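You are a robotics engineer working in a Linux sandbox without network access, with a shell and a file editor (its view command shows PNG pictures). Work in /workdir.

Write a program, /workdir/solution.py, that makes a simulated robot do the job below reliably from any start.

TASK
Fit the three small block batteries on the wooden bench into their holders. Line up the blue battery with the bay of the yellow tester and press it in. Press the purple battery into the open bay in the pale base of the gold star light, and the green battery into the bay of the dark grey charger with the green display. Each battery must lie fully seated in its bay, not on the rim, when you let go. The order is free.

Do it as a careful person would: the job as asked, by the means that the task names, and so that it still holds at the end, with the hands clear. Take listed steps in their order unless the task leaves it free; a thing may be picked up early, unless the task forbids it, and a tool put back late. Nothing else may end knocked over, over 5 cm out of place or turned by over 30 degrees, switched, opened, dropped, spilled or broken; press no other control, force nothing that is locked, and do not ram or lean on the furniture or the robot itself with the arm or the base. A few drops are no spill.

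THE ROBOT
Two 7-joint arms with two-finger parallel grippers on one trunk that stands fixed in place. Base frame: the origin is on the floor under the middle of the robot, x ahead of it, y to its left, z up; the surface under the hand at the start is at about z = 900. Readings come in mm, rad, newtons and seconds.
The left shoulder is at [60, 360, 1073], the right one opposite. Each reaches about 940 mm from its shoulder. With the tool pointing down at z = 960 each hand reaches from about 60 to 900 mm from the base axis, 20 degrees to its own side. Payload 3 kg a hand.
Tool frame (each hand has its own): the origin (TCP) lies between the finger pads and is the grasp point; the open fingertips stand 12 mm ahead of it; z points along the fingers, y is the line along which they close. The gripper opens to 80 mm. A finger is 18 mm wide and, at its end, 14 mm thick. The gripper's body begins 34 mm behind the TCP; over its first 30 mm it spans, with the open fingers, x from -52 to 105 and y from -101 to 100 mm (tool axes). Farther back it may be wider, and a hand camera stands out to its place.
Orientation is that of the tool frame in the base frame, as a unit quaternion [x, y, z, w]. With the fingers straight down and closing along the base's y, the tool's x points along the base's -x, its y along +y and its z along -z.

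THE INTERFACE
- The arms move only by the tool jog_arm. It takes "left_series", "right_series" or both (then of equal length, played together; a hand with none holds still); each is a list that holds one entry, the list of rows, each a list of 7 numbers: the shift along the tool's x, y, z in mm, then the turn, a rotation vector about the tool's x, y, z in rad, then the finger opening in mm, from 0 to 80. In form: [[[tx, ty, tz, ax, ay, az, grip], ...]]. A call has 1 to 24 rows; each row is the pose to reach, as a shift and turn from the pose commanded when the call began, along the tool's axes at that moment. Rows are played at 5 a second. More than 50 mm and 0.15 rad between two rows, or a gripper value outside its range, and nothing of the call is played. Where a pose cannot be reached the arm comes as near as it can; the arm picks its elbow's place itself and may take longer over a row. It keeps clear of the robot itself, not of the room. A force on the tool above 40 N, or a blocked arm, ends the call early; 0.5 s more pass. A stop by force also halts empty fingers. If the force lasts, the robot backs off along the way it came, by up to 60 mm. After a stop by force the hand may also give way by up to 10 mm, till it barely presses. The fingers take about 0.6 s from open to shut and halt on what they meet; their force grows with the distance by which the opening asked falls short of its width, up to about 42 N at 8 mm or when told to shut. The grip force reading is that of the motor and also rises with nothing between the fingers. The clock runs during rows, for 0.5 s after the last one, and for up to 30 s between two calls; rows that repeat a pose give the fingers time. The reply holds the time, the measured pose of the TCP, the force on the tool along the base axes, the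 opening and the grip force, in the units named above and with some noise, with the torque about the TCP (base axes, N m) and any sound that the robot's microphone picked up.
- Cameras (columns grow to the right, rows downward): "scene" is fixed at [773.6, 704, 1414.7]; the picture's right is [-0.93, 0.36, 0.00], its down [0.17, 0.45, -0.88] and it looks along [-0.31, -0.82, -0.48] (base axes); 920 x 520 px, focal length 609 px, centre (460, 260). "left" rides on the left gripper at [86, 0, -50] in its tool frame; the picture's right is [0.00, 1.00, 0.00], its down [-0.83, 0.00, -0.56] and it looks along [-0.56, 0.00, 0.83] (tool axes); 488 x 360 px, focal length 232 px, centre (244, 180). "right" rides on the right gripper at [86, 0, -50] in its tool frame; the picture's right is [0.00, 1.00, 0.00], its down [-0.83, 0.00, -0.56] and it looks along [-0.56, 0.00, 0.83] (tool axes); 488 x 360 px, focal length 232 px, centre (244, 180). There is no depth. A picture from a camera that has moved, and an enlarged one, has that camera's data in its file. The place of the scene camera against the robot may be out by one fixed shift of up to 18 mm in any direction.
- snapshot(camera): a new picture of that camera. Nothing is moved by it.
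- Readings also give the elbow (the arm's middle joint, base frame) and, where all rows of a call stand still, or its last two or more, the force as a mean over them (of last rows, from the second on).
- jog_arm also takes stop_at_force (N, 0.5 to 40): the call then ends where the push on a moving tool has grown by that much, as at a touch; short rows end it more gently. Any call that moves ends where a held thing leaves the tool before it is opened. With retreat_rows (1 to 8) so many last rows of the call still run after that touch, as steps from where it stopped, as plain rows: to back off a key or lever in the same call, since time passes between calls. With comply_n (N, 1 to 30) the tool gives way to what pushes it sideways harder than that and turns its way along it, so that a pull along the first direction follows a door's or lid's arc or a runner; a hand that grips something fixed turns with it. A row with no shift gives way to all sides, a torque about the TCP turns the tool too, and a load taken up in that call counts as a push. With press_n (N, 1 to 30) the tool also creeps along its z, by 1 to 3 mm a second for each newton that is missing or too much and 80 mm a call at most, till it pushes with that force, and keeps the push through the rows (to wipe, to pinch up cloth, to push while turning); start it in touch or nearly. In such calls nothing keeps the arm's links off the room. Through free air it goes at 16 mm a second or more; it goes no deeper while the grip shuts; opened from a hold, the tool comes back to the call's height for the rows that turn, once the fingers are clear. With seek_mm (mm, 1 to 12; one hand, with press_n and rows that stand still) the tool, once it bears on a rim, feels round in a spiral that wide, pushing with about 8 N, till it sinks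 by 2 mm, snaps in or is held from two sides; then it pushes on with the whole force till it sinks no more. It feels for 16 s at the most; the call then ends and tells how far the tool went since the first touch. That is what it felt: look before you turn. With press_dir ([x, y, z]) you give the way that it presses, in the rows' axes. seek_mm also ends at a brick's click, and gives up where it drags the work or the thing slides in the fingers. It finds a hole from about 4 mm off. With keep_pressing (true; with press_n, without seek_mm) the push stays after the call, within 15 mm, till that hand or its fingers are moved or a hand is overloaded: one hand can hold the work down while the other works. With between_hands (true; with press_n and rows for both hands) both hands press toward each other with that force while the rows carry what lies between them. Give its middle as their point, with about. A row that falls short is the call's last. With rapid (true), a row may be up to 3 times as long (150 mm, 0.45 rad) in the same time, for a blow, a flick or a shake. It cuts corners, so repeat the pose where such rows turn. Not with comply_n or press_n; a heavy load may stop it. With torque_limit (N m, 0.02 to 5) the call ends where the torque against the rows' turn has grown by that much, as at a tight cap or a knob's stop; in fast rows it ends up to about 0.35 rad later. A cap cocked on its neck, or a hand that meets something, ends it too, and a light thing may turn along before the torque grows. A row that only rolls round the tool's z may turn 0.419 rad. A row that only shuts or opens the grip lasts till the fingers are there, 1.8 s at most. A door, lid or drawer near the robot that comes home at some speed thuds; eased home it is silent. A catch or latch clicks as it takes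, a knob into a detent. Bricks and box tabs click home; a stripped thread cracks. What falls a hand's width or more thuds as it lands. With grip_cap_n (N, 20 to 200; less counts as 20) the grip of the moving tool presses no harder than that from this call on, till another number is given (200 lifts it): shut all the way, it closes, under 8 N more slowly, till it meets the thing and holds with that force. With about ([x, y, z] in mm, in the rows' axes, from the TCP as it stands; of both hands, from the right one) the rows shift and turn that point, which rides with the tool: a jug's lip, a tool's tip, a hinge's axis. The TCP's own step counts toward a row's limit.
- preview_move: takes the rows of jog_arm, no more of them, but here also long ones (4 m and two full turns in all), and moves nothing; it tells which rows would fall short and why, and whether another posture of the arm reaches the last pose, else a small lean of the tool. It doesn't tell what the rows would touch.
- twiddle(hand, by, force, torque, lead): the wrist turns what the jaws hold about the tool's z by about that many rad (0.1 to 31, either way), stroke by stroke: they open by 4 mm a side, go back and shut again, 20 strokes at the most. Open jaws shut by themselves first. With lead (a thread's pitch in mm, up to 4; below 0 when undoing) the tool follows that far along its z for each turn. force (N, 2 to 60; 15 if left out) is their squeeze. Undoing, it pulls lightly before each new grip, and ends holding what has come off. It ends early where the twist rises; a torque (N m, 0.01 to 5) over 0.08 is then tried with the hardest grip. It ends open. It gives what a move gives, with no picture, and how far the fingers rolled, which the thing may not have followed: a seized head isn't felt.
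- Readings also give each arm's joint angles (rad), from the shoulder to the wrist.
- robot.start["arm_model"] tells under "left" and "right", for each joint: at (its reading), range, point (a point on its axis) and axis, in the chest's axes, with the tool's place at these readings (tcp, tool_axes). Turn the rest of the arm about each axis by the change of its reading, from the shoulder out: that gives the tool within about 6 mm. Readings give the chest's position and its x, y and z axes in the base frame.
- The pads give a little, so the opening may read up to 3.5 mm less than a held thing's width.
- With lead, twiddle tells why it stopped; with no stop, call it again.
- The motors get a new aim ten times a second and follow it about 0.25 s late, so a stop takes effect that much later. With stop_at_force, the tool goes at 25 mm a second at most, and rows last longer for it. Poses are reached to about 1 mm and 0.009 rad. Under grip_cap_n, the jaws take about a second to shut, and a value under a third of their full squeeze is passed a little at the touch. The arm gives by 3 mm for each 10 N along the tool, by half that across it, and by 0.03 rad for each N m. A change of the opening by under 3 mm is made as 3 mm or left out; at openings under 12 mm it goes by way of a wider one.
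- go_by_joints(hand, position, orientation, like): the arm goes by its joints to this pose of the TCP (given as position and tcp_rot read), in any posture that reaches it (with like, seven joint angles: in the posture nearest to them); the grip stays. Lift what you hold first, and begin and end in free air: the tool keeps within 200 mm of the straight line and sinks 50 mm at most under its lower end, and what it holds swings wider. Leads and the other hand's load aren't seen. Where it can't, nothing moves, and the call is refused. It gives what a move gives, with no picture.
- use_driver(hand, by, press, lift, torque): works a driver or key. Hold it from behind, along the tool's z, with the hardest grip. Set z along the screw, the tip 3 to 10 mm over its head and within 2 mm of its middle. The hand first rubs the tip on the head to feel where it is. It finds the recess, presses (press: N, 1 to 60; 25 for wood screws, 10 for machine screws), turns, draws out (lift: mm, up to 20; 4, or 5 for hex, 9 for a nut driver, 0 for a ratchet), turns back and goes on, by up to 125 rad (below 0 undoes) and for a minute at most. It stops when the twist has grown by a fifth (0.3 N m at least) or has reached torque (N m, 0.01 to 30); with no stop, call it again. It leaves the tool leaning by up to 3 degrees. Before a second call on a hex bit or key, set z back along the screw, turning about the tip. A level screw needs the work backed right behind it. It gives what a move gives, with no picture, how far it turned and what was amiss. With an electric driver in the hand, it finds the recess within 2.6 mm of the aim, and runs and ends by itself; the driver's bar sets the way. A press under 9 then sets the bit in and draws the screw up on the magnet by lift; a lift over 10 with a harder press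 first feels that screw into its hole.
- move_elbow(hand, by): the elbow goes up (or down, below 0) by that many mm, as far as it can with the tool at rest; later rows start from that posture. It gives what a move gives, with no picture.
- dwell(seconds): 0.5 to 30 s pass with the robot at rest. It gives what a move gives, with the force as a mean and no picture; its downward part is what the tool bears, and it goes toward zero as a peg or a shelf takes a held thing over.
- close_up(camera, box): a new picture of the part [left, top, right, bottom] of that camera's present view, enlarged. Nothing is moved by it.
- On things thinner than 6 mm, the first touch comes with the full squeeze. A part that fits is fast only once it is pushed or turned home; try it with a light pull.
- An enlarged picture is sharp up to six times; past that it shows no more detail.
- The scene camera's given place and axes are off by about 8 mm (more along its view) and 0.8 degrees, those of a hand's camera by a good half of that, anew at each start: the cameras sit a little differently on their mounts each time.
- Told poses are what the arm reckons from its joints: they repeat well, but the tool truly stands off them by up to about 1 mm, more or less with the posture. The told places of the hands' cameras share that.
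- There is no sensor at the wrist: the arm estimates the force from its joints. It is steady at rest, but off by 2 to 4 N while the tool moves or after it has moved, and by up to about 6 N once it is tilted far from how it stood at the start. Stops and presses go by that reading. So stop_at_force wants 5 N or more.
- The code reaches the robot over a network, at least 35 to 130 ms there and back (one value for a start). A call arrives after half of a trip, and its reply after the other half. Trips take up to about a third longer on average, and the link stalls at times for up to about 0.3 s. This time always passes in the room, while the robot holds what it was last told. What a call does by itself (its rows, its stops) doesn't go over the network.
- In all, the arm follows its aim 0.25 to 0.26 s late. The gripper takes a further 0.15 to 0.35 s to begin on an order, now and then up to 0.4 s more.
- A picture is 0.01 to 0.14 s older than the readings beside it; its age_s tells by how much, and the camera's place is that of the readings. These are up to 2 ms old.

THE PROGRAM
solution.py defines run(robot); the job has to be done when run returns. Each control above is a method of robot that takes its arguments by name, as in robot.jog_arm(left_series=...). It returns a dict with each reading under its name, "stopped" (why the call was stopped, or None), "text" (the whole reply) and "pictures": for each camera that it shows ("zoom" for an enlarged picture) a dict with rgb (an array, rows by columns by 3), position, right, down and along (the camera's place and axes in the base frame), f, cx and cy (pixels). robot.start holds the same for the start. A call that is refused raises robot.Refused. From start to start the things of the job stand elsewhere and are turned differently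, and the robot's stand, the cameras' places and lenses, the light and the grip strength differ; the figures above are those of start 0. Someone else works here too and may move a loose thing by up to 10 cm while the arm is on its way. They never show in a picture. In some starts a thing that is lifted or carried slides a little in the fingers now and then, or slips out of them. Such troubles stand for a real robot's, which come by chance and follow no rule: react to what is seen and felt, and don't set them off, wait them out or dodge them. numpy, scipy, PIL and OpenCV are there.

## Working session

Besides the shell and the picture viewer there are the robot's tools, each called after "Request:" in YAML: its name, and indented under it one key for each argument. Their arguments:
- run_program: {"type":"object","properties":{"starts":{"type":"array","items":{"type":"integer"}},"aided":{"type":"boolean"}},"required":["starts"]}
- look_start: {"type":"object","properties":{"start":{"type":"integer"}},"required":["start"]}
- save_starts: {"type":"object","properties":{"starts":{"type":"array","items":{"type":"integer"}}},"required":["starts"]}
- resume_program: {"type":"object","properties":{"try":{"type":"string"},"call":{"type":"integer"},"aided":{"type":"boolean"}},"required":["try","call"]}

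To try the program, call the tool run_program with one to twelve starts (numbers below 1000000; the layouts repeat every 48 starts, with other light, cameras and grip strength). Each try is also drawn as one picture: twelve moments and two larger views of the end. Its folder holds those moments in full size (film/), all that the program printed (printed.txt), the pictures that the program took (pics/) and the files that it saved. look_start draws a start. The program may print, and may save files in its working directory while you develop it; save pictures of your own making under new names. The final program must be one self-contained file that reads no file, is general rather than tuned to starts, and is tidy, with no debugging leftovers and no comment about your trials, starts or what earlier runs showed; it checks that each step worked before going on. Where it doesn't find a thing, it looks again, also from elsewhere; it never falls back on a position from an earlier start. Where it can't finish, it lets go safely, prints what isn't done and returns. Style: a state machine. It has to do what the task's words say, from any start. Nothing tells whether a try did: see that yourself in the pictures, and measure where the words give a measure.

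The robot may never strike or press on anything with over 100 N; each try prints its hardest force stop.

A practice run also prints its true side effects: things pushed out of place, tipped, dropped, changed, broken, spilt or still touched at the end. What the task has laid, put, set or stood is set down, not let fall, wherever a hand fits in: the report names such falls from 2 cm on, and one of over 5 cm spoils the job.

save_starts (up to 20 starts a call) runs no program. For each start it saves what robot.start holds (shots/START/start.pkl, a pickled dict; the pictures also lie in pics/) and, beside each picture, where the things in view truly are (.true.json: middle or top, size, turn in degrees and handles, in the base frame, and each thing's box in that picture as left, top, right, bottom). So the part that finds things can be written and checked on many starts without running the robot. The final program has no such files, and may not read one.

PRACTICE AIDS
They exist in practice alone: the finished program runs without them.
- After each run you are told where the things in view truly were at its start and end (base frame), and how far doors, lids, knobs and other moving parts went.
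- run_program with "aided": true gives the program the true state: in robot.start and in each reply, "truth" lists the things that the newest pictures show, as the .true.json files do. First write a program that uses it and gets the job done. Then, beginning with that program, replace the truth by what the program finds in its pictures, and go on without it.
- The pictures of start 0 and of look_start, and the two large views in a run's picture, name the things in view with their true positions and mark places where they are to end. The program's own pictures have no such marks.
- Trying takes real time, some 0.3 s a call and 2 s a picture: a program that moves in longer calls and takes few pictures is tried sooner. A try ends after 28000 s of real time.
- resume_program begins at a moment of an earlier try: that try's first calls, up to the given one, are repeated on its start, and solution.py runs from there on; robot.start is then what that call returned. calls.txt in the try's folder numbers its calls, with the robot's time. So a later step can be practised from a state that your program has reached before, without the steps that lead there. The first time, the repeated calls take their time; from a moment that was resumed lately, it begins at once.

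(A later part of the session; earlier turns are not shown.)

View /workdir/v/a.png

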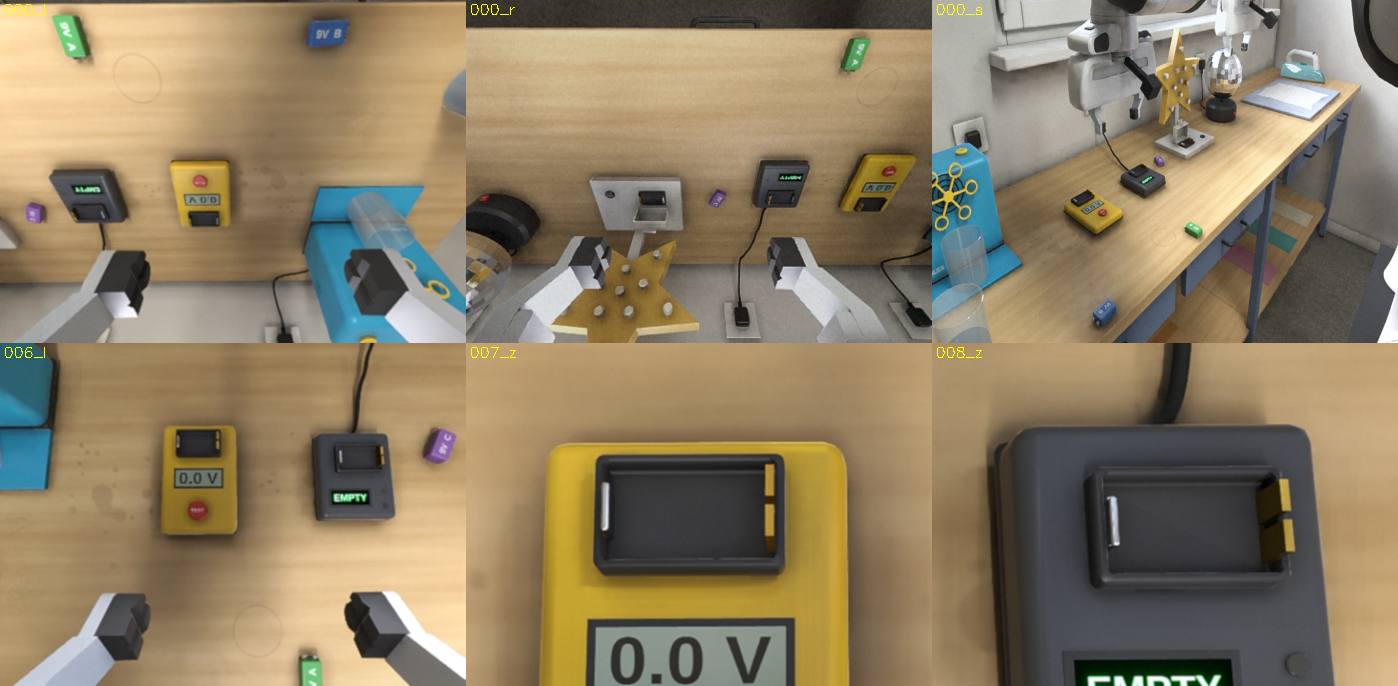

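```bash
cd /workdir && wc -l final.py solution.py && cmp final.py solution.py && sed -n 1,420p final.py
```

```text
  1214 final.py
  1214 solution.py
  2428 total
"""Fit the blue, purple and green block batteries into the bays of their holders.

A state machine (Job) takes one battery at a time.  The hand cameras are calibrated on the
finger pads and then place batteries and bays by fitting their edges.  A battery goes into its
bay held high up by its ends, so that the fingers stay above the rim; one that does not lie
right for that grip is first laid out in front of its holder.

Lengths are in mm and angles in degrees.  A pose is a 4 x 4 matrix.  A battery's x points to its
terminals and its z out of its label.  A bay's origin is the middle of its floor, its x points to
the brass contacts and its y to the back of the holder.
"""
from collections import Counter, namedtuple
from contextlib import suppress
from itertools import islice, product

import cv2
import numpy as np
from numpy.linalg import inv, norm
from scipy.ndimage import gaussian_filter1d, map_coordinates
from scipy.optimize import least_squares
from scipy.spatial.transform import Rotation

BENCH = 900.0
BODY = np.array([43.1, 25.5, 16.5])     # a battery without its terminals
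ROUNDING = 2.3                          # of the body's edges
TERMINALS = 4.0                         # how far they stand out
CORNERS = np.array(list(product((-0.5, 0.5), repeat=3)))

# A battery's paint: range of hue, least saturation, and a mix of R, G, B in which it stands out.
Paint = namedtuple('Paint', 'hues saturation mix')
PAINTS = {'blue': Paint((204, 238), 0.38, (-1, 0, 1)),
          'green': Paint((88, 160), 0.27, (-1, 1, 0)),
          'purple': Paint((245, 310), 0.27, (0, -1, 1))}

# A holder: the height of its bay's floor over the bench, its look from above as patches
# (x0, x1, y0, y1, RGB), and as blocks (x0, x1, y0, y1, top) its solid parts and the room that is
# left to its neighbours at the ends of the bench; all in the bay's frame.
Holder = namedtuple('Holder', 'name floor patches blocks')
WOOD, BLACK = (170, 140, 100), (45, 45, 46)
BAY_PATCH, BAY_BLOCK = (-29, 29, -18, 18, BLACK), (-29, 29, -18, 18, 11.5)
DISPLAY = (-11, -52, 0)                 # of the charger; it is as green as the battery
HOLDERS = {
    'blue': Holder('yellow tester', 30.7,
                   [(-49, 49, -121, 27, (185, 150, 50)), BAY_PATCH,
                    (-32, 32, -61, -34, (100, 112, 105)), (-11, 11, -102, -80, (160, 60, 60))],
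                   [(-50, 50, -120, 30, -0.7), BAY_BLOCK, (-14, 14, -105, -77, 5),
                    (-450, -355, -300, 0, 112), (-430, -235, -65, 200, 190)]),
    'green': Holder('charger', 32.7,
                    [(-50, 50, -81, 38, (66, 68, 72)), BAY_PATCH, (-34, 12, -60, -44, (45, 100, 60))],
                    [(-50, 50, -80, 40, -0.7), BAY_BLOCK]),
    'purple': Holder('star light', 22.7,
                     [(-65, 133, -47, 75, (175, 172, 166)), BAY_PATCH, (86, 105, -19, 0, BLACK)],
                     [(-65, 135, -45, 115, -0.7), BAY_BLOCK, (83, 107, -22, 2, 5),
                      (-39, 39, 24, 48, 64), (-108, 178, 58, 115, 330), (280, 480, -20, 200, 280)])}


# ---------------------------------------------------------------- poses

def frame(position=(0, 0, 0), axes=np.eye(3)):
    pose = np.eye(4)
    pose[:3, :3], pose[:3, 3] = axes, position
    return pose


def step(six):
    """The pose of a shift and a rotation vector (in rad)."""
    return frame(six[:3], Rotation.from_rotvec(six[3:]).as_matrix())


def step_between(start, end):
    change = inv(start) @ end
    return np.r_[change[:3, 3], Rotation.from_matrix(change[:3, :3]).as_rotvec()]


def turn(axis, angle):
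    return frame(axes=Rotation.from_euler(axis, angle, degrees=True).as_matrix())


def level(position, yaw):
    return frame(position) @ turn('z', yaw)


def place(pose, points):
    """Points given in a pose's frame (or in those of a stack of poses), seen from outside."""
    points = np.asarray(points, float)
    origin = pose[..., :3, 3] if pose.ndim == 2 else pose[..., None, :3, 3]
    return points @ np.swapaxes(pose[..., :3, :3], -1, -2) + origin


def heading(pose, axis=0):
    return np.degrees(np.arctan2(pose[1, axis], pose[0, axis]))


def slant(pose):
    """How far the pose's z leans from the upright."""
    return np.degrees(np.arccos(np.clip(pose[2, 2], -1, 1)))


def wrap(angle):
    return (angle + 180) % 360 - 180


# ---------------------------------------------------------------- pictures

CAMERA_MOUNT = frame((86, 0, -50), [[0, -0.8269, -0.5624], [1, 0, 0], [0, -0.5624, 0.8269]])


def told_pose(picture):
    """Where the robot takes the camera of a picture to be."""
    axes = Rotation.from_matrix(np.stack([picture[name] for name in ('right', 'down', 'along')], 1))
    return frame(picture['position'], axes.as_matrix())


class Camera:
    """A pinhole camera at a pose."""

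    def __init__(self, pose, picture):
        self.pose, self.eye = pose, pose[:3, 3]
        self.focal = picture['f']
        self.centre = np.array([picture['cx'], picture['cy']]) - 0.5

    def project(self, points):
        local = (points - self.eye) @ self.pose[:3, :3]
        return self.centre + self.focal * local[..., :2] / np.maximum(local[..., 2:], 1)

    def cast(self, pixel, height):
        """The point at that height which the pixel shows."""
        ray = self.pose[:3, :3] @ np.r_[(pixel - self.centre) / self.focal, 1]
        return self.eye + ray * (height - self.eye[2]) / min(ray[2], -0.1)

    def scale(self, point):
        """Pixels to a mm at a point."""
        return self.focal / max((point - self.eye) @ self.pose[:3, 2], 1)


class View(Camera):
    """A picture of a hand camera that sits at `mount` on a tool."""

    def __init__(self, picture, tool, mount):
        super().__init__(tool @ mount, picture)
        self.tool = tool
        self.rgb = cv2.GaussianBlur(picture['rgb'].astype(np.float32), (0, 0), 0.7)
        self.brightness = np.log(self.rgb.mean(2) + 10)
        self.hsv = cv2.cvtColor(self.rgb / 255, cv2.COLOR_RGB2HSV)

    def painted(self, colour):
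        hue, saturation, value = cv2.split(self.hsv)
        low, high = PAINTS[colour].hues
        return (hue > low) & (hue < high) & (saturation > 0.22) & (saturation * value > 0.06)

    def paint(self, colour):
        """An image that is about 1 on that paint and lower around it."""
        image = self.rgb @ np.float32(PAINTS[colour].mix)
        return np.maximum(image / np.median(image[self.painted(colour)]), -0.2)

    def flatten(self, image, pose, half, pitch):
        """The image redrawn on the x-y plane of a pose: columns along x, rows along y."""
        xs, ys = (np.arange(-h, h + 1e-6, pitch) for h in half)
        grid = np.stack(np.broadcast_arrays(xs, ys[:, None], 0), -1)
        pixels = self.project(place(pose, grid)).astype(np.float32)
        outside = np.median(image[::8, ::8], axis=(0, 1)).tolist()
        return cv2.remap(image, pixels, None, cv2.INTER_LINEAR, borderValue=outside)


def sample(image, pixels):
    return map_coordinates(image, [pixels[..., 1], pixels[..., 0]], order=1, cval=np.nan)


# An edge of a model is three rows: its two ends, and the direction to its brighter side.

def search_edges(view, image, edges, guess, ranges):
    """The step from the guess, out of a grid of steps, that has the edges most bright-on-dark."""
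    steps = np.array(list(product(*ranges)), float)
    poses = np.tile(np.eye(4), (len(steps), 1, 1))
    poses[:, :3, :3], poses[:, :3, 3] = Rotation.from_rotvec(steps[:, 3:]).as_matrix(), steps[:, :3]
    poses = guess @ poses
    bright, dark = (sample(image, view.project(place(poses, edges[:, :2].mean(1) + side * edges[:, 2])))
                    for side in (1.2, -1.2))
    return poses[np.nan_to_num(np.clip(bright - dark, -0.2, 0.4)).sum(1).argmax()]


def trace_edges(view, image, edges, pose, reach):
    """Where, within `reach` pixels of each edge, the image rises most: pixel, normal, weight."""
    ends = view.project(place(pose, edges[:, :2]))
    along = ends[:, 1] - ends[:, 0]
    normal = along[:, ::-1] * [1, -1] / (norm(along, axis=1, keepdims=True) + 1e-9)
    brighter = view.project(place(pose, edges[:, 0] + edges[:, 2])) - ends[:, 0]
    normal *= np.sign(np.sum(normal * brighter, axis=1, keepdims=True))
    offsets = np.arange(-reach - 2, reach + 2.01, 0.25)
    points = ends[:, :1] + np.linspace(0, 1, 9)[:, None] * along[:, None]
    profile = sample(image, points[:, :, None] + offsets[:, None] * normal[:, None, None]).mean(1)
    rise = 4 * np.nan_to_num(gaussian_filter1d(profile, 2.5, axis=1, order=1))[:, 8:-8]
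    offsets = offsets[8:-8]
    best = (rise * (1 - 0.5 * (offsets / reach) ** 2)).argmax(1)
    weight = np.clip(rise[np.arange(len(edges)), best] / 0.025 - 1, 0, 1)
    return ends.mean(1) + offsets[best, None] * normal, normal, weight


def fit_edges(view, image, model, pose, guess, spread, reaches):
    """Move a pose till the edges that model(pose) gives lie on those of the image.

    `spread` says how far the result may be expected to differ from the guess (mm and rad), and
    `reaches` how far to look in each round.  Gives the pose and the share of edges that were met.
    """
    for reach in reaches:
        edges = model(pose)
        middles = edges[:, :2].mean(1)
        reach = max(1.5, reach * view.scale(place(pose, middles.mean(0))))
        found, normal, weight = trace_edges(view, image, edges, pose, reach)

        def misfit(moved):
            return np.sum((view.project(place(moved, middles)) - found) * normal, axis=1) / reach

        def residuals(six):
            moved = pose @ step(six)
            error = 4 * weight * misfit(moved)
            return np.r_[np.sign(error) * np.sqrt(np.log1p(error ** 2)), step_between(guess, moved) / spread]

        best = least_squares(residuals, np.zeros(6), x_scale=[1, 1, 1, 0.02, 0.02, 0.02], max_nfev=15)
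        pose = pose @ step(best.x)
    return pose, np.mean(weight * (np.abs(misfit(pose)) < 0.5))


# ---------------------------------------------------------------- the hand camera's true place

def pad_edges():
    """The outline of the two dark pads of the open gripper, in the frame of the camera's mount."""
    edges = np.array([[(8, 41.5, 10.5), (8, 47, 10.5), (0, 0, 1)],
                      [(8.75, 49.05, 8), (8.75, 49.05, 2), (0, 1, 0)],
                      [(8.75, 49.05, 2), (8.75, 49.05, -4), (0, 1, 0)],
                      [(6, 47, -6), (0, 47, -6), (0, 1, 0)],
                      [(0, 47, -6), (-5.5, 47, -6), (0, 1, 0)],
                      [(-8.75, 41, -4.7), (-8.75, 44.5, -4.7), (0, 0, -1)],
                      [(-8.75, 40.05, -4), (-8.75, 40.05, -1), (0, -1, 0)]])
    edges = np.concatenate([edges, edges * [1, -1, 1]])
    edges[:, :2] -= CAMERA_MOUNT[:3, 3]
    return edges @ CAMERA_MOUNT[:3, :3]


def calibrate(picture):
    """The camera's true pose on the tool, from a picture of the open fingers; None if unclear."""
    view, edges = View(picture, frame(), CAMERA_MOUNT), pad_edges()
    shifts = np.arange(-12, 12.1), np.arange(-12, 12.1), np.arange(-20, 20.1, 2)
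    pose = search_edges(view, view.brightness, edges, view.pose, (*shifts, [0], [0], [0]))
    pose, met = fit_edges(view, view.brightness, lambda _: edges, pose, view.pose,
                          [4, 4, 6, 0.007, 0.007, 0.007], (2.5, 1.2, 0.7))
    return CAMERA_MOUNT @ inv(pose) @ view.pose if met > 0.65 else None


# ---------------------------------------------------------------- holders

def tints(rgb):
    red, green, blue = cv2.split(np.log(np.float32(rgb) + 12))
    return cv2.merge([(red + green + blue) / 3, (red + green) / 2 - blue, red - green])


def find_holder(view, colour):
    """The rough pose of the bay for that colour of battery in a wide view, or None."""
    holder, pitch, half = HOLDERS[colour], 3, 330
    low = np.array(holder.patches[0][0:4:2]) - 30
    high = np.array(holder.patches[0][1:4:2]) + 30
    image = cv2.GaussianBlur(tints(view.rgb), (0, 0), 1)
    middle = view.cast(view.centre, BENCH + holder.floor)

    def match(yaw, sides=(0, 0)):
        drawing = np.full((*(high - low)[::-1], 3), WOOD, np.float32)
        for number, (x0, x1, y0, y1, rgb) in enumerate(holder.patches):
            for dx, dy in np.linspace((0, 0), sides, 1 if number else 4).astype(int) - low:
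                drawing[y0 + dy:y1 + dy, x0 + dx:x1 + dx] = rgb
        template, plane = tints(cv2.blur(drawing, (5, 5))[::pitch, ::pitch]), level(middle, yaw)
        scores = cv2.matchTemplate(view.flatten(image, plane, (half, half), pitch), template, cv2.TM_CCOEFF_NORMED)
        _, score, _, corner = cv2.minMaxLoc(scores)
        return score, yaw, plane @ frame((*(np.array(corner) * pitch - half - low), 0))

    _, rough, pose = max(match(yaw) for yaw in range(-180, 180, 10))
    eye = place(inv(pose), view.eye)
    sides = np.clip(eye[:2] * holder.floor / (eye[2] + holder.floor), -28, 28)
    score, _, pose = max(match(yaw, sides) for yaw in range(rough - 10, rough + 11, 2))
    return pose if score > 0.62 else None


def metal_edges():
    """The outlines of a bay's two brass contacts and of its steel clip."""
    edges = []
    for x0, x1, y0, y1, z in ((24.65, 27.55, 1.25, 11.7, 11.3), (24.65, 27.55, -11.7, -1.25, 11.3),
                              (-26.2, -23.7, -7.9, 7.9, 8.0)):
        cuts = np.linspace(y0 + 1, y1 - 1, int((y1 - y0) / 3.9) + 1)
        for x, inward in ((x0, 1), (x1, -1)):
            edges += [[(x, a, z), (x, b, z), (inward, 0, 0)] for a, b in zip(cuts, cuts[1:])]
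        for y, inward in ((y0, 1), (y1, -1)):
            edges += [[(x0 + 0.6, y, z), (x1 - 0.6, y, z), (0, inward, 0)]]
    return np.array(edges)


def fit_bay(view, guess):
    """The pose of an empty bay that lies within about 10 mm of the guess, or None."""
    edges, shifts = metal_edges(), np.arange(-10, 10.1, 0.8)
    pose = search_edges(view, view.brightness, edges, guess,
                        (shifts, shifts, (-5, 0, 5), [0], [0], np.radians(np.arange(-9, 10, 3))))
    pose, met = fit_edges(view, view.brightness, lambda _: edges, pose, guess,
                          [20, 20, 3, 0.002, 0.002, 0.3], (1.5, 0.9, 0.6))
    return level(pose[:3, 3], heading(pose)) if met > 0.65 else None


# ---------------------------------------------------------------- batteries

def ground_behind(view, pixel, bays):
    """The height of the holder, or else the bench, on which a battery seen at that pixel lies."""
    for colour, bay in bays.items():
        x, y, _ = place(inv(bay), view.cast(pixel, bay[2, 3] + BODY[2] / 2))
        x0, x1, y0, y1, _ = HOLDERS[colour].blocks[0]
        if x0 < x < x1 and y0 < y < y1:
            return bay[2, 3]
    return BENCH


def spot_battery(view, colour, bays):
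    """The rough pose of a battery anywhere in a view, and its outline's misfit (infinite if unseen)."""
    mask = view.painted(colour).astype(np.uint8)
    outlines, _ = cv2.findContours(mask, cv2.RETR_EXTERNAL, cv2.CHAIN_APPROX_SIMPLE)
    angles = np.radians(np.arange(0, 180, 15))
    across = np.array([np.cos(angles), np.sin(angles)])
    turns = np.array([turn('z', yaw) @ lie for yaw in range(0, 180, 6)
                      for lie in (frame(), turn('x', 90), turn('y', -90))])
    shapes = place(turns, CORNERS * (BODY - ROUNDING * 0.8))
    shapes[..., 2] = np.maximum(shapes[..., 2], 0)
    half_heights = np.abs(turns[:, 2, :3]) @ BODY / 2
    sightings = [(None, np.inf)]
    for hull in (cv2.convexHull(outline)[:, 0] for outline in outlines if cv2.contourArea(outline) > 30):
        moments = cv2.moments(hull)
        pixel = np.array([moments['m10'], moments['m01']]) / moments['m00']
        ground = ground_behind(view, pixel, bays)
        point = view.cast(pixel, ground)
        area = moments['m00'] / view.scale(point) ** 2
        inside = (cv2.fillConvexPoly(np.zeros_like(mask), hull, 1) & mask) > 0
        display = 'green' in bays and area < 900 and norm(point - place(bays['green'], DISPLAY)) < 20
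        if display or not 200 < area < 4000 or np.median(view.hsv[inside, 1]) < PAINTS[colour].saturation:
            continue
        centres = np.array([view.cast(pixel, ground + 1.4 * half) - (0, 0, 0.4 * half) for half in half_heights])
        widths = np.ptp(view.project(shapes + centres[:, None]) @ across, axis=1)
        misfits = np.sqrt(np.mean((widths - np.ptp(hull @ across, axis=0) - 1.5) ** 2, axis=1))
        misfits = misfits / view.scale(point) + (half_heights - BODY[2] / 2) / 8
        best = misfits.argmin()
        sightings.append((frame(centres[best]) @ turns[best], misfits[best]))
    return min(sightings, key=lambda sighting: sighting[1])


def top_edges(view, pose):
    """The edges of a battery's upper face that hide the side below them.

    The sides mirror the wood and have no clear colour, so an edge above a side in view is left out.
    """
    core, eye, edges = BODY / 2 - ROUNDING, place(inv(pose), view.eye), []
    upright = np.abs(pose[2, :3]).argmax()
    up = np.eye(3)[upright] * np.sign(pose[2, upright])
    for axis, sign in product(np.delete(np.eye(3), upright, 0), (-1, 1)):
        side = sign * np.cross(axis, up)
        middle, half = (side + up) * core, axis @ core
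        angle = np.arctan2((eye - middle) @ up, (middle - eye) @ side)
        if angle < np.radians(93):
            cuts = np.linspace(-half, half, int(half / 2.2) + 1)[:, None] * axis
            cuts += middle + ROUNDING * (np.sin(angle) * side + np.cos(angle) * up)
            edges += [(a, b, -side) for a, b in zip(cuts, cuts[1:])]
    return np.array(edges)


def fit_battery(view, colour, guess, spread):
    """The pose of a battery that lies within a few mm of the guess, or None."""
    if view.painted(colour).sum() < 100:
        return None
    pose, met = fit_edges(view, view.paint(colour), lambda pose: top_edges(view, pose), guess, guess, spread,
                          (6, 3, 1.5, 0.8))
    return pose if met > 0.75 else None


def search_battery(view, colour, rough):
    """A better pose near a rough one, whose outline may have taken in the charger's display."""
    about_upright = frame(axes=rough[:3, :3].T)
    edges = top_edges(view, rough) @ rough[:3, :3].T
    shifts = np.arange(-15, 15.1, 1.5)
    pose = search_edges(view, view.paint(colour), edges, rough @ about_upright,
                        (shifts, shifts, [0], [0], [0], np.radians(np.arange(-30, 31, 5))))
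    return pose @ inv(about_upright)


def read_label(view, pose):
    """+1 if the face on the pose's +z bears the label, reading along +x; -1 if against; else 0."""
    face = view.flatten(view.rgb.min(2), pose @ frame((0, 0, BODY[2] / 2)), (17, 6), 0.5)
    ink = (face > 1.35 * np.percentile(face, 30))[4:-4].mean(0)
    first, back, ahead, last = (ink[34 + 2 * x0:34 + 2 * x1].mean() for x0, x1 in ((-14, -8), (-6, -2), (2, 6), (8, 14)))
    return int(np.sign(back - ahead)) if min(first, last, abs(back - ahead)) > 0.15 else 0


def orient(view, pose, belief):
    """Of the four ways to lie with the same outline: the one its label shows, or the likeliest."""
    ways = [pose] + [pose @ turn(axis, 180) for axis in 'xyz']
    for way in ways:
        if way[2, 2] > 0.7 and read_label(view, way) > 0:
            return way
    blank = [way for way in ways if way[2, 2] <= 0.7]
    return min(blank, key=lambda way: norm(step_between(belief, way)[3:]))


# ---------------------------------------------------------------- the arms
#
# A stance is (x, y, z, yaw, tilt) of the TCP.  The yaw is the heading of the tool's x, the camera's
# side, and the tilt leans the fingers that way, about the line along which they close.

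WORK_TILT = 42          # reaches the far bays, clears the lid and has the camera look down
LOOK_TILT = 20          # has what is straight below in view, with the wrist well bent
TRAVEL_HEIGHT = BENCH + 150
HOVER = 30              # the last stretch above a grip is upright, and the hand looks from its top
TOUCH = 9               # newtons that end a slow move
GIVE = 0.33             # mm that the arm gives for each newton


class Hindered(Exception):
    """A move was refused, was stopped or fell short, or its load slipped out."""
```

```bash
cd /workdir && sed -n 420,800p final.py
```

```text
class NoWay(Hindered):
    """No clear way in reach leads to the goal."""


def tool_pose(stances):
    stances = np.asarray(stances, float)
    yaw, tilt = np.radians(stances[..., 3]), np.radians(stances[..., 4])
    x = np.stack([np.cos(tilt) * np.cos(yaw), np.cos(tilt) * np.sin(yaw), np.sin(tilt)], -1)
    z = np.stack([np.sin(tilt) * np.cos(yaw), np.sin(tilt) * np.sin(yaw), -np.cos(tilt)], -1)
    poses = np.zeros((*stances.shape[:-1], 4, 4))
    poses[..., :3, :] = np.stack([x, np.cross(z, x), z, stances[..., :3]], -1)
    poses[..., 3, 3] = 1
    return poses


def raised(stance, by):
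    return np.asarray(stance, float) + (0, 0, by, 0, 0)


def tip_drop(tilt):
    """How far the fingers' lowest corner lies below the TCP."""
    return 12.1 * np.cos(np.radians(tilt)) + 9 * np.abs(np.sin(np.radians(tilt)))


def fingertips(stances):
    """The height of the fingers' lowest corner."""
    return stances[..., 2] - tip_drop(stances[..., 4])


def camera_ahead(tilt):
    return (tool_pose([0, 0, 0, 0, tilt]) @ CAMERA_MOUNT)[0, 3]


def in_steps(way, shift, angle):
    """The stances along straight lines through those of the way, in steps of that size at most."""
    stances = []
    for start, end in zip(way, way[1:]):
        change = np.subtract(end, start)
        count = int(np.ceil(max(norm(change[:3]) / shift, norm(change[3:]) / angle, 1)))
        stances += list(np.linspace(start, end, count + 1)[1:])
    return np.array(stances)


class Hand:
    """One arm, with its gripper and its camera."""

    def __init__(self, robot, side):
        self.robot, self.side = robot, side
        self.outward = 1 if side == 'left' else -1
        self.shoulder = np.add(robot.start['chest position'], robot.start['arm_model'][side]['point'][0])
        self.rest = np.array([450, 380 * self.outward, BENCH + 290, 180 * self.outward, 0], float)
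        self.lens = robot.start['pictures'][side]
        self.opening = 80
        self.read(robot.start)
        self.adopt(self.measured)
        self.told_mount = frame(place(inv(self.measured), self.lens['position']), CAMERA_MOUNT[:3, :3])
        self.mount, self.calibrated = self.told_mount, False

    def read(self, reply):
        axes = Rotation.from_quat(reply[self.side + '_tcp_rot']).as_matrix()
        self.measured = frame(reply[self.side + '_position'], axes)
        self.width = reply[self.side + '_gripper_width']
        self.squeeze = reply[self.side + '_gripper_force']
        self.joints = np.array(reply[self.side + '_joint angles'])

    def adopt(self, tool):
        """Reckon the next move from this pose of the tool."""
        tilt = np.degrees(np.arctan2(tool[2, 0], -tool[2, 2]))
        self.tool, self.stance = tool, self.wound([*tool[:3, 3], heading(tool, 1) + 90, tilt])

    def holds(self):
        return self.opening == 0 and self.width > 10 and self.squeeze > 5

    def twisted(self):
        """Whether the upper arm or the forearm has rolled far, on its way to a joint's end."""
        return np.abs(self.joints[[2, 4]]).max() > 1.1

    def bearing(self, points):
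        offset = np.asarray(points)[..., :2] - self.shoulder[:2]
        return np.degrees(np.arctan2(offset[..., 1], offset[..., 0]))

    def wound(self, stances):
        """The stances with their yaw on the turn that the last joint's range covers."""
        stances = np.array(stances, float)
        middle = self.bearing(stances) + 135 * self.outward
        stances[..., 3] = middle + wrap(stances[..., 3] - middle)
        return stances

    def slack(self, stances):
        """How much farther the arm could stretch."""
        fingers = tool_pose(stances)[..., :3, 2]
        arm = np.asarray(stances)[..., :3] - 207 * fingers - self.shoulder
        return 712 - np.hypot(np.sum(arm * fingers, -1), norm(np.cross(arm, fingers), axis=-1) - 88)

    def leeway(self, stances):
        """What is left of the arm's stretch (mm) or of the last joint's range (degrees), the lesser."""
        twist = np.asarray(stances)[..., 3] - self.bearing(stances) - 135 * self.outward
        return np.minimum(self.slack(stances), 158 - np.abs(twist))

    def drawn_in(self, stance):
        """The stance, brought as much nearer to the shoulder as it takes to reach it with ease."""
        stance = np.array(stance, float)
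        inward = self.shoulder[:2] - stance[:2]
        stance[:2] += 1.1 * max(10 - self.slack(stance), 0) * inward / norm(inward)
        return stance

    def ask(self, control, **arguments):
        try:
            return control(**arguments)
        except self.robot.Refused as refusal:
            raise Hindered(refusal) from refusal

    def call(self, control, steps, **options):
        rows = [[*map(float, six), self.opening] for six in steps]
        return self.ask(control, **{self.side + '_series': [rows]}, **options)

    def reaches(self, way):
        """Whether the robot's own preview finds the whole way in reach."""
        steps = [np.zeros(6)]
        for tool in tool_pose(in_steps([self.stance, *way], 1000, 80)):
            six = step_between(self.tool, tool)
            other = np.r_[six[:3], six[3:] * (1 - 2 * np.pi / max(norm(six[3:]), 1e-6))]
            steps.append(min(six, other, key=lambda option: norm(option - steps[-1])))
        try:
            return 'fall short' not in self.call(self.robot.preview_move, steps[1:25])['text']
        except Hindered:
            return False

    def play(self, tools, **options):
        """Jog through poses of the tool; gives why the hand was stopped, if it was."""
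        tools = [self.tool @ step(step_between(self.tool, tools[0]) / 2), *tools]
        for part in np.array_split(tools, (len(tools) + 23) // 24):
            reply = self.call(self.robot.jog_arm, [step_between(self.tool, tool) for tool in part], **options)
            self.read(reply)
            miss = step_between(part[-1], self.measured)
            self.adopt(self.measured if reply['stopped'] or norm(miss[:3]) > 3 else part[-1])
            if reply['stopped'] or norm(miss[:3]) > 12 or norm(miss[3:]) > 0.08:
                return reply['stopped'] or 'fell short'
        return None

    def move(self, *way):
        """Go through the stances, more gently with a load, and come to rest at the last."""
        pace = (25, 6) if self.opening == 0 else (42, 8)
        trouble = self.play(tool_pose(in_steps([self.stance, *way, way[-1]], *pace)))
        if trouble:
            raise Hindered(trouble)

    def feel(self, stance, pace):
        """Go slowly toward a stance, by `pace` mm a row; gives whether nothing stopped the hand."""
        return not self.play(tool_pose(in_steps([self.stance, stance, stance], pace, 3)), stop_at_force=TOUCH)

    def untwist(self):
        """Go to the resting place by the joints, in a posture like the first one."""
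        rest = tool_pose(self.rest)
        self.read(self.ask(self.robot.go_by_joints, hand=self.side, position=rest[:3, 3].tolist(),
                           orientation=Rotation.from_matrix(rest[:3, :3]).as_quat().tolist(),
                           like=list(self.robot.start[self.side + '_joint angles'])))
        self.adopt(self.measured)

    def grip(self, opening):
        self.opening = float(opening)
        self.read(self.call(self.robot.jog_arm, np.zeros((3, 6))))

    def press_down(self, force):
        """Press straight down with that force, then ease the arm off it."""
        down = -self.tool[2, :3]
        self.call(self.robot.jog_arm, np.zeros((14, 6)), press_n=force, press_dir=down.tolist())
        self.read(self.call(self.robot.jog_arm, [np.r_[-down * GIVE * force, 0, 0, 0]] * 2))
        self.adopt(self.measured)

    def view(self, picture):
        return View(picture, told_pose(picture) @ inv(self.told_mount), self.mount)

    def look(self):
        """A wide view.  The first clear sight of the open fingers calibrates the camera."""
        picture = self.robot.snapshot(camera=self.side)['pictures'][self.side]
        mount = calibrate(picture) if not self.calibrated and self.opening == 80 else None
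        if mount is not None:
            self.mount, self.calibrated = mount, True
        return self.view(picture)

    def look_at(self, point, half):
        """An enlarged view that shows `half` mm round a point."""
        camera = Camera(self.tool @ self.mount, self.lens)
        limit = np.array([self.lens['cx'], self.lens['cy']])
        size = limit * np.clip(half * camera.scale(point) / limit[1], 1 / 6, 1)
        middle = np.clip(camera.project(point), size, 2 * limit - size)
        box = [int(edge) for edge in (*(middle - size), *(middle + size))]
        view = self.view(self.robot.close_up(camera=self.side, box=box)['pictures']['zoom'])
        self.adopt(view.tool)
        return view


# ---------------------------------------------------------------- room for the hand

def hand_points(shut, opened, load=None):
    """Points on the underside of the hand, its fingers between two openings, and on a battery in it."""
    inner, outer = shut / 2, opened / 2
    layers = [(-14, 14, 0, 101, -34), (-31, 31, 0, 101, -50),                   # body
              (-52, -52, 0, 45, -50), (-52, -52, 0, 45, -90),                   # box on its back
              (31, 104, 0, 22, -56), (118, 118, 0, 22, -77),                    # camera
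              (-9, 9, inner, outer + 14, 12), (-9, 9, inner, outer + 14, -5),   # fingers
              (-10, 10, inner + 8, outer + 21, -14), (-11, 11, inner + 12, outer + 27, -23)]
    points = [(x, side * y, z) for x0, x1, y0, y1, z in layers for side in (-1, 1)
              for x in np.linspace(x0, x1, int(np.ceil((x1 - x0) / 16)) + 1)
              for y in np.linspace(y0, y1, int(np.ceil((y1 - y0) / 13)) + 1)]
    return np.array(points if load is None else [*points, *place(load, CORNERS * (BODY + (2 * TERMINALS, 0, 0)))])


def clearance(stances, points, obstacles):
    """For each stance, the least gap between the points and the boxes (pose, low corner, high corner)."""
    tools, gaps = tool_pose(stances), np.full(np.shape(stances)[:-1], 50.0)
    columns = np.c_[points, np.ones(len(points))].T
    for pose, low, high in obstacles:
        offsets = (inv(pose @ frame((low + high) / 2)) @ tools)[..., :3, :] @ columns
        gaps = np.minimum(gaps, (np.abs(offsets) - (high - low)[:, None] / 2).max(-2).min(-1))
    return gaps


def find_ways(hand, start, goal, points, obstacles, lowest):
    """Clear ways up, across at `lowest` or higher, and down to the goal; the lowest first."""
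    goal = hand.wound(goal)
    ends = sorted((start[:2], goal[:2]), key=lambda end: norm(end - hand.shoulder[:2]))
    turning_spots = [*ends, None] if abs(goal[3] - start[3]) > 50 else [None, *ends]
    for height, spot in product(max(start[2], goal[2], lowest) + np.arange(0, 151, 15), turning_spots):
        first, last = (raised(end, min(height - end[2], HOVER)) for end in (start, goal))
        turning = [] if spot is None else [np.r_[spot, end[2:]] for end in (start, goal)]
        across = [hand.drawn_in(raised(stance, height - stance[2])) for stance in (start, *turning, goal)]
        stances = in_steps([first, *across, last], 25, 12)
        aside = np.minimum(*(norm((stances - end)[:, [0, 1, 3, 4]], axis=1) for end in (start, goal)))
        in_reach = hand.leeway(stances).min() > min(hand.leeway(start), 0) - 3
        if in_reach and np.all(clearance(stances, points, obstacles)[aside > 1] > 5):
            yield [first, *across, last, goal]


# ---------------------------------------------------------------- grips

HIGH_GRIP = 11.9        # fingertips over the battery's underside: above the contacts, below its rounding
SEAT = np.array([-1.5, 0, BODY[2] / 2])     # the middle of a seated battery's body in its bay
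OVER_BAY = 16           # a carried battery's underside over the bay's floor
PRESS = 12              # newtons

# The bay is only 1 mm longer than the battery, so that goes in with its terminals dipped, slides up
# to the contacts and stays against them as it comes down level: its shift in the bay, and its dip.
INSERTION = [(0, 0, OVER_BAY, 0), (-2.2, 0, 12, 8), (-2.2, 0, 6.3, 8), (0.7, 0, 6.3, 8), (1.4, 0, 4.8, 5),
             (1.8, 0, 3.3, 2), (1.8, 0, 0.5, 0)]

# How to take a battery: the hand, the body's axis along which the fingers close (index and sign),
# the hand's tilt, the fingertips' height over the underside and the gap at each open finger.  Where
# room is short, the fingers stand askew and turn the battery as they close, or beside its middle.
Grip = namedtuple('Grip', 'hand axis sign tilt height gap skew aside')


def bay_grip(hand):
    return Grip(hand, 0, 1, WORK_TILT, HIGH_GRIP, 7, 0, 0)


def underside(battery):
    return battery[2, 3] - BODY[np.abs(battery[2, :3]).argmax()] / 2


def grip_width(grip):
    """What the fingers close on; low down at the ends they meet the terminals."""
    return BODY[grip.axis] + TERMINALS * (grip.axis == 0 and grip.height < HIGH_GRIP)


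def grip_opening(grip):
    return grip_width(grip) + 2 * grip.gap + abs(grip.skew) / 1.5


def grip_points(grip):
    return hand_points(grip_width(grip), grip_opening(grip))


def as_gripped(grip, battery):
    return frame(battery[:3, 3], turn('z', grip.skew)[:3, :3] @ battery[:3, :3])


def grip_stance(grip, battery):
    middle = place(battery, ((grip_width(grip) - BODY[grip.axis]) / 2, 0, 0))
    yaw = heading(battery, grip.axis) + 90 * grip.sign + grip.skew
    x, y, _ = place(level(middle, yaw), (grip.aside, 0, 0))
    return grip.hand.wound([x, y, underside(battery) + grip.height + tip_drop(grip.tilt), yaw, grip.tilt])


def stance_for(hand, load, tilt, middle, yaw):
    """The stance that has the middle of a held battery at that point and its terminals at that yaw."""
    stance = np.array([0, 0, 0, yaw - heading(tool_pose([0, 0, 0, 0, tilt]) @ load), tilt], float)
    stance[:3] = middle - (tool_pose(stance) @ load)[:3, 3]
    return hand.wound(stance)


def is_seated(battery, bay, allowance):
    """Resting on the rim, the clip or the contacts, a battery has its middle over 3 mm too high."""
    off = place(inv(bay), battery[:3, 3]) - SEAT
    return (norm(off[:2]) < 12 and -4 < off[2] < allowance and slant(battery) < 8
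            and abs(wrap(heading(battery) - heading(bay))) < 20)


# ---------------------------------------------------------------- the job

VIEWPOINTS = [(690, 200), (690, -260), (690, -20), (570, 330), (570, 70), (570, -130), (570, -390),
              (720, 400), (720, 90), (720, -440), (470, 200), (470, -200)]
MOST_LOOKS = 30         # at one battery, before it is given up


class Job:
    """The state machine.  Each state is a method that returns the next state."""

    def __init__(self, robot):
        self.hands = [Hand(robot, 'left'), Hand(robot, 'right')]
        self.bays, self.batteries = {}, {}      # poses, by the battery's colour
        self.seated, self.given_up = set(), {}
        self.looks = Counter()
        self.used_spots = []                    # where batteries have been laid out
        self.reviewed = False
        self.hand = self.hands[0]               # the hand at work
        self.colour = None                      # the battery at work
        self.grip = None
        self.for_bay = False                    # whether that grip is the one for the bay
        self.load = None                        # the battery's pose in the hand
        self.origin = None                      # the stance in which it was gripped
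        self.may_lean = False                   # whether it may rest with an edge on a rim
        self.false_starts = 0                   # plans made since a battery was last carried
        self.misses = 0                         # of this load at the bay
        self.hindrances = 0                     # since the last look at a battery

    def run(self):
        state = self.survey
        while state:
            try:
                state = state()
            except Hindered:
                self.hindrances += 1
                state = self.recover if self.hindrances < 6 else self.abort
        for colour, holder in HOLDERS.items():
            if colour not in self.seated:
                reason = self.given_up.get(colour, 'the arm could not move on')
                print(f'Not done: the {colour} battery is not seated in the {holder.name}; {reason}.')

    # ---- states

    def survey(self):
        """Look over the bench from place after place till cameras, bays and batteries are known."""
        for x, y in VIEWPOINTS:
            if all(hand.calibrated for hand in self.hands) and not self.missing():
                break
            with suppress(NoWay):
                self.take(self.hand_for((x, y)))
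                self.travel(self.route([x, y, BENCH + 230, 0, WORK_TILT]), 80)
                self.observe()
        for colour in self.missing():
            self.given_up[colour] = 'it or its holder was not found'
        return self.choose

    def choose(self):
        """Take up the battery that has been tried least."""
        waiting = [colour for colour in HOLDERS if colour not in self.seated and colour not in self.given_up]
        if not waiting:
            return self.finish if self.reviewed else self.review
        self.colour = min(waiting, key=lambda colour: self.looks[colour])
        return self.locate

    def locate(self):
        """See from straight above how the battery lies."""
        colour, self.hindrances = self.colour, 0
        self.seated.discard(colour)
        self.looks[colour] += 1
        if self.looks[colour] > MOST_LOOKS:
            self.given_up[colour] = 'every try to grip and fit it failed'
            return self.choose
        belief = self.batteries[colour]
        self.go_above(belief[:3, 3])
        if colour not in self.observe():
            del self.batteries[colour]
            return self.survey
        if norm((self.batteries[colour] - belief)[:2, 3]) > 25:
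            return self.locate
        view = self.hand.look_at(self.batteries[colour][:3, 3], 55)
        rough, _ = spot_battery(view, colour, self.bays)
```

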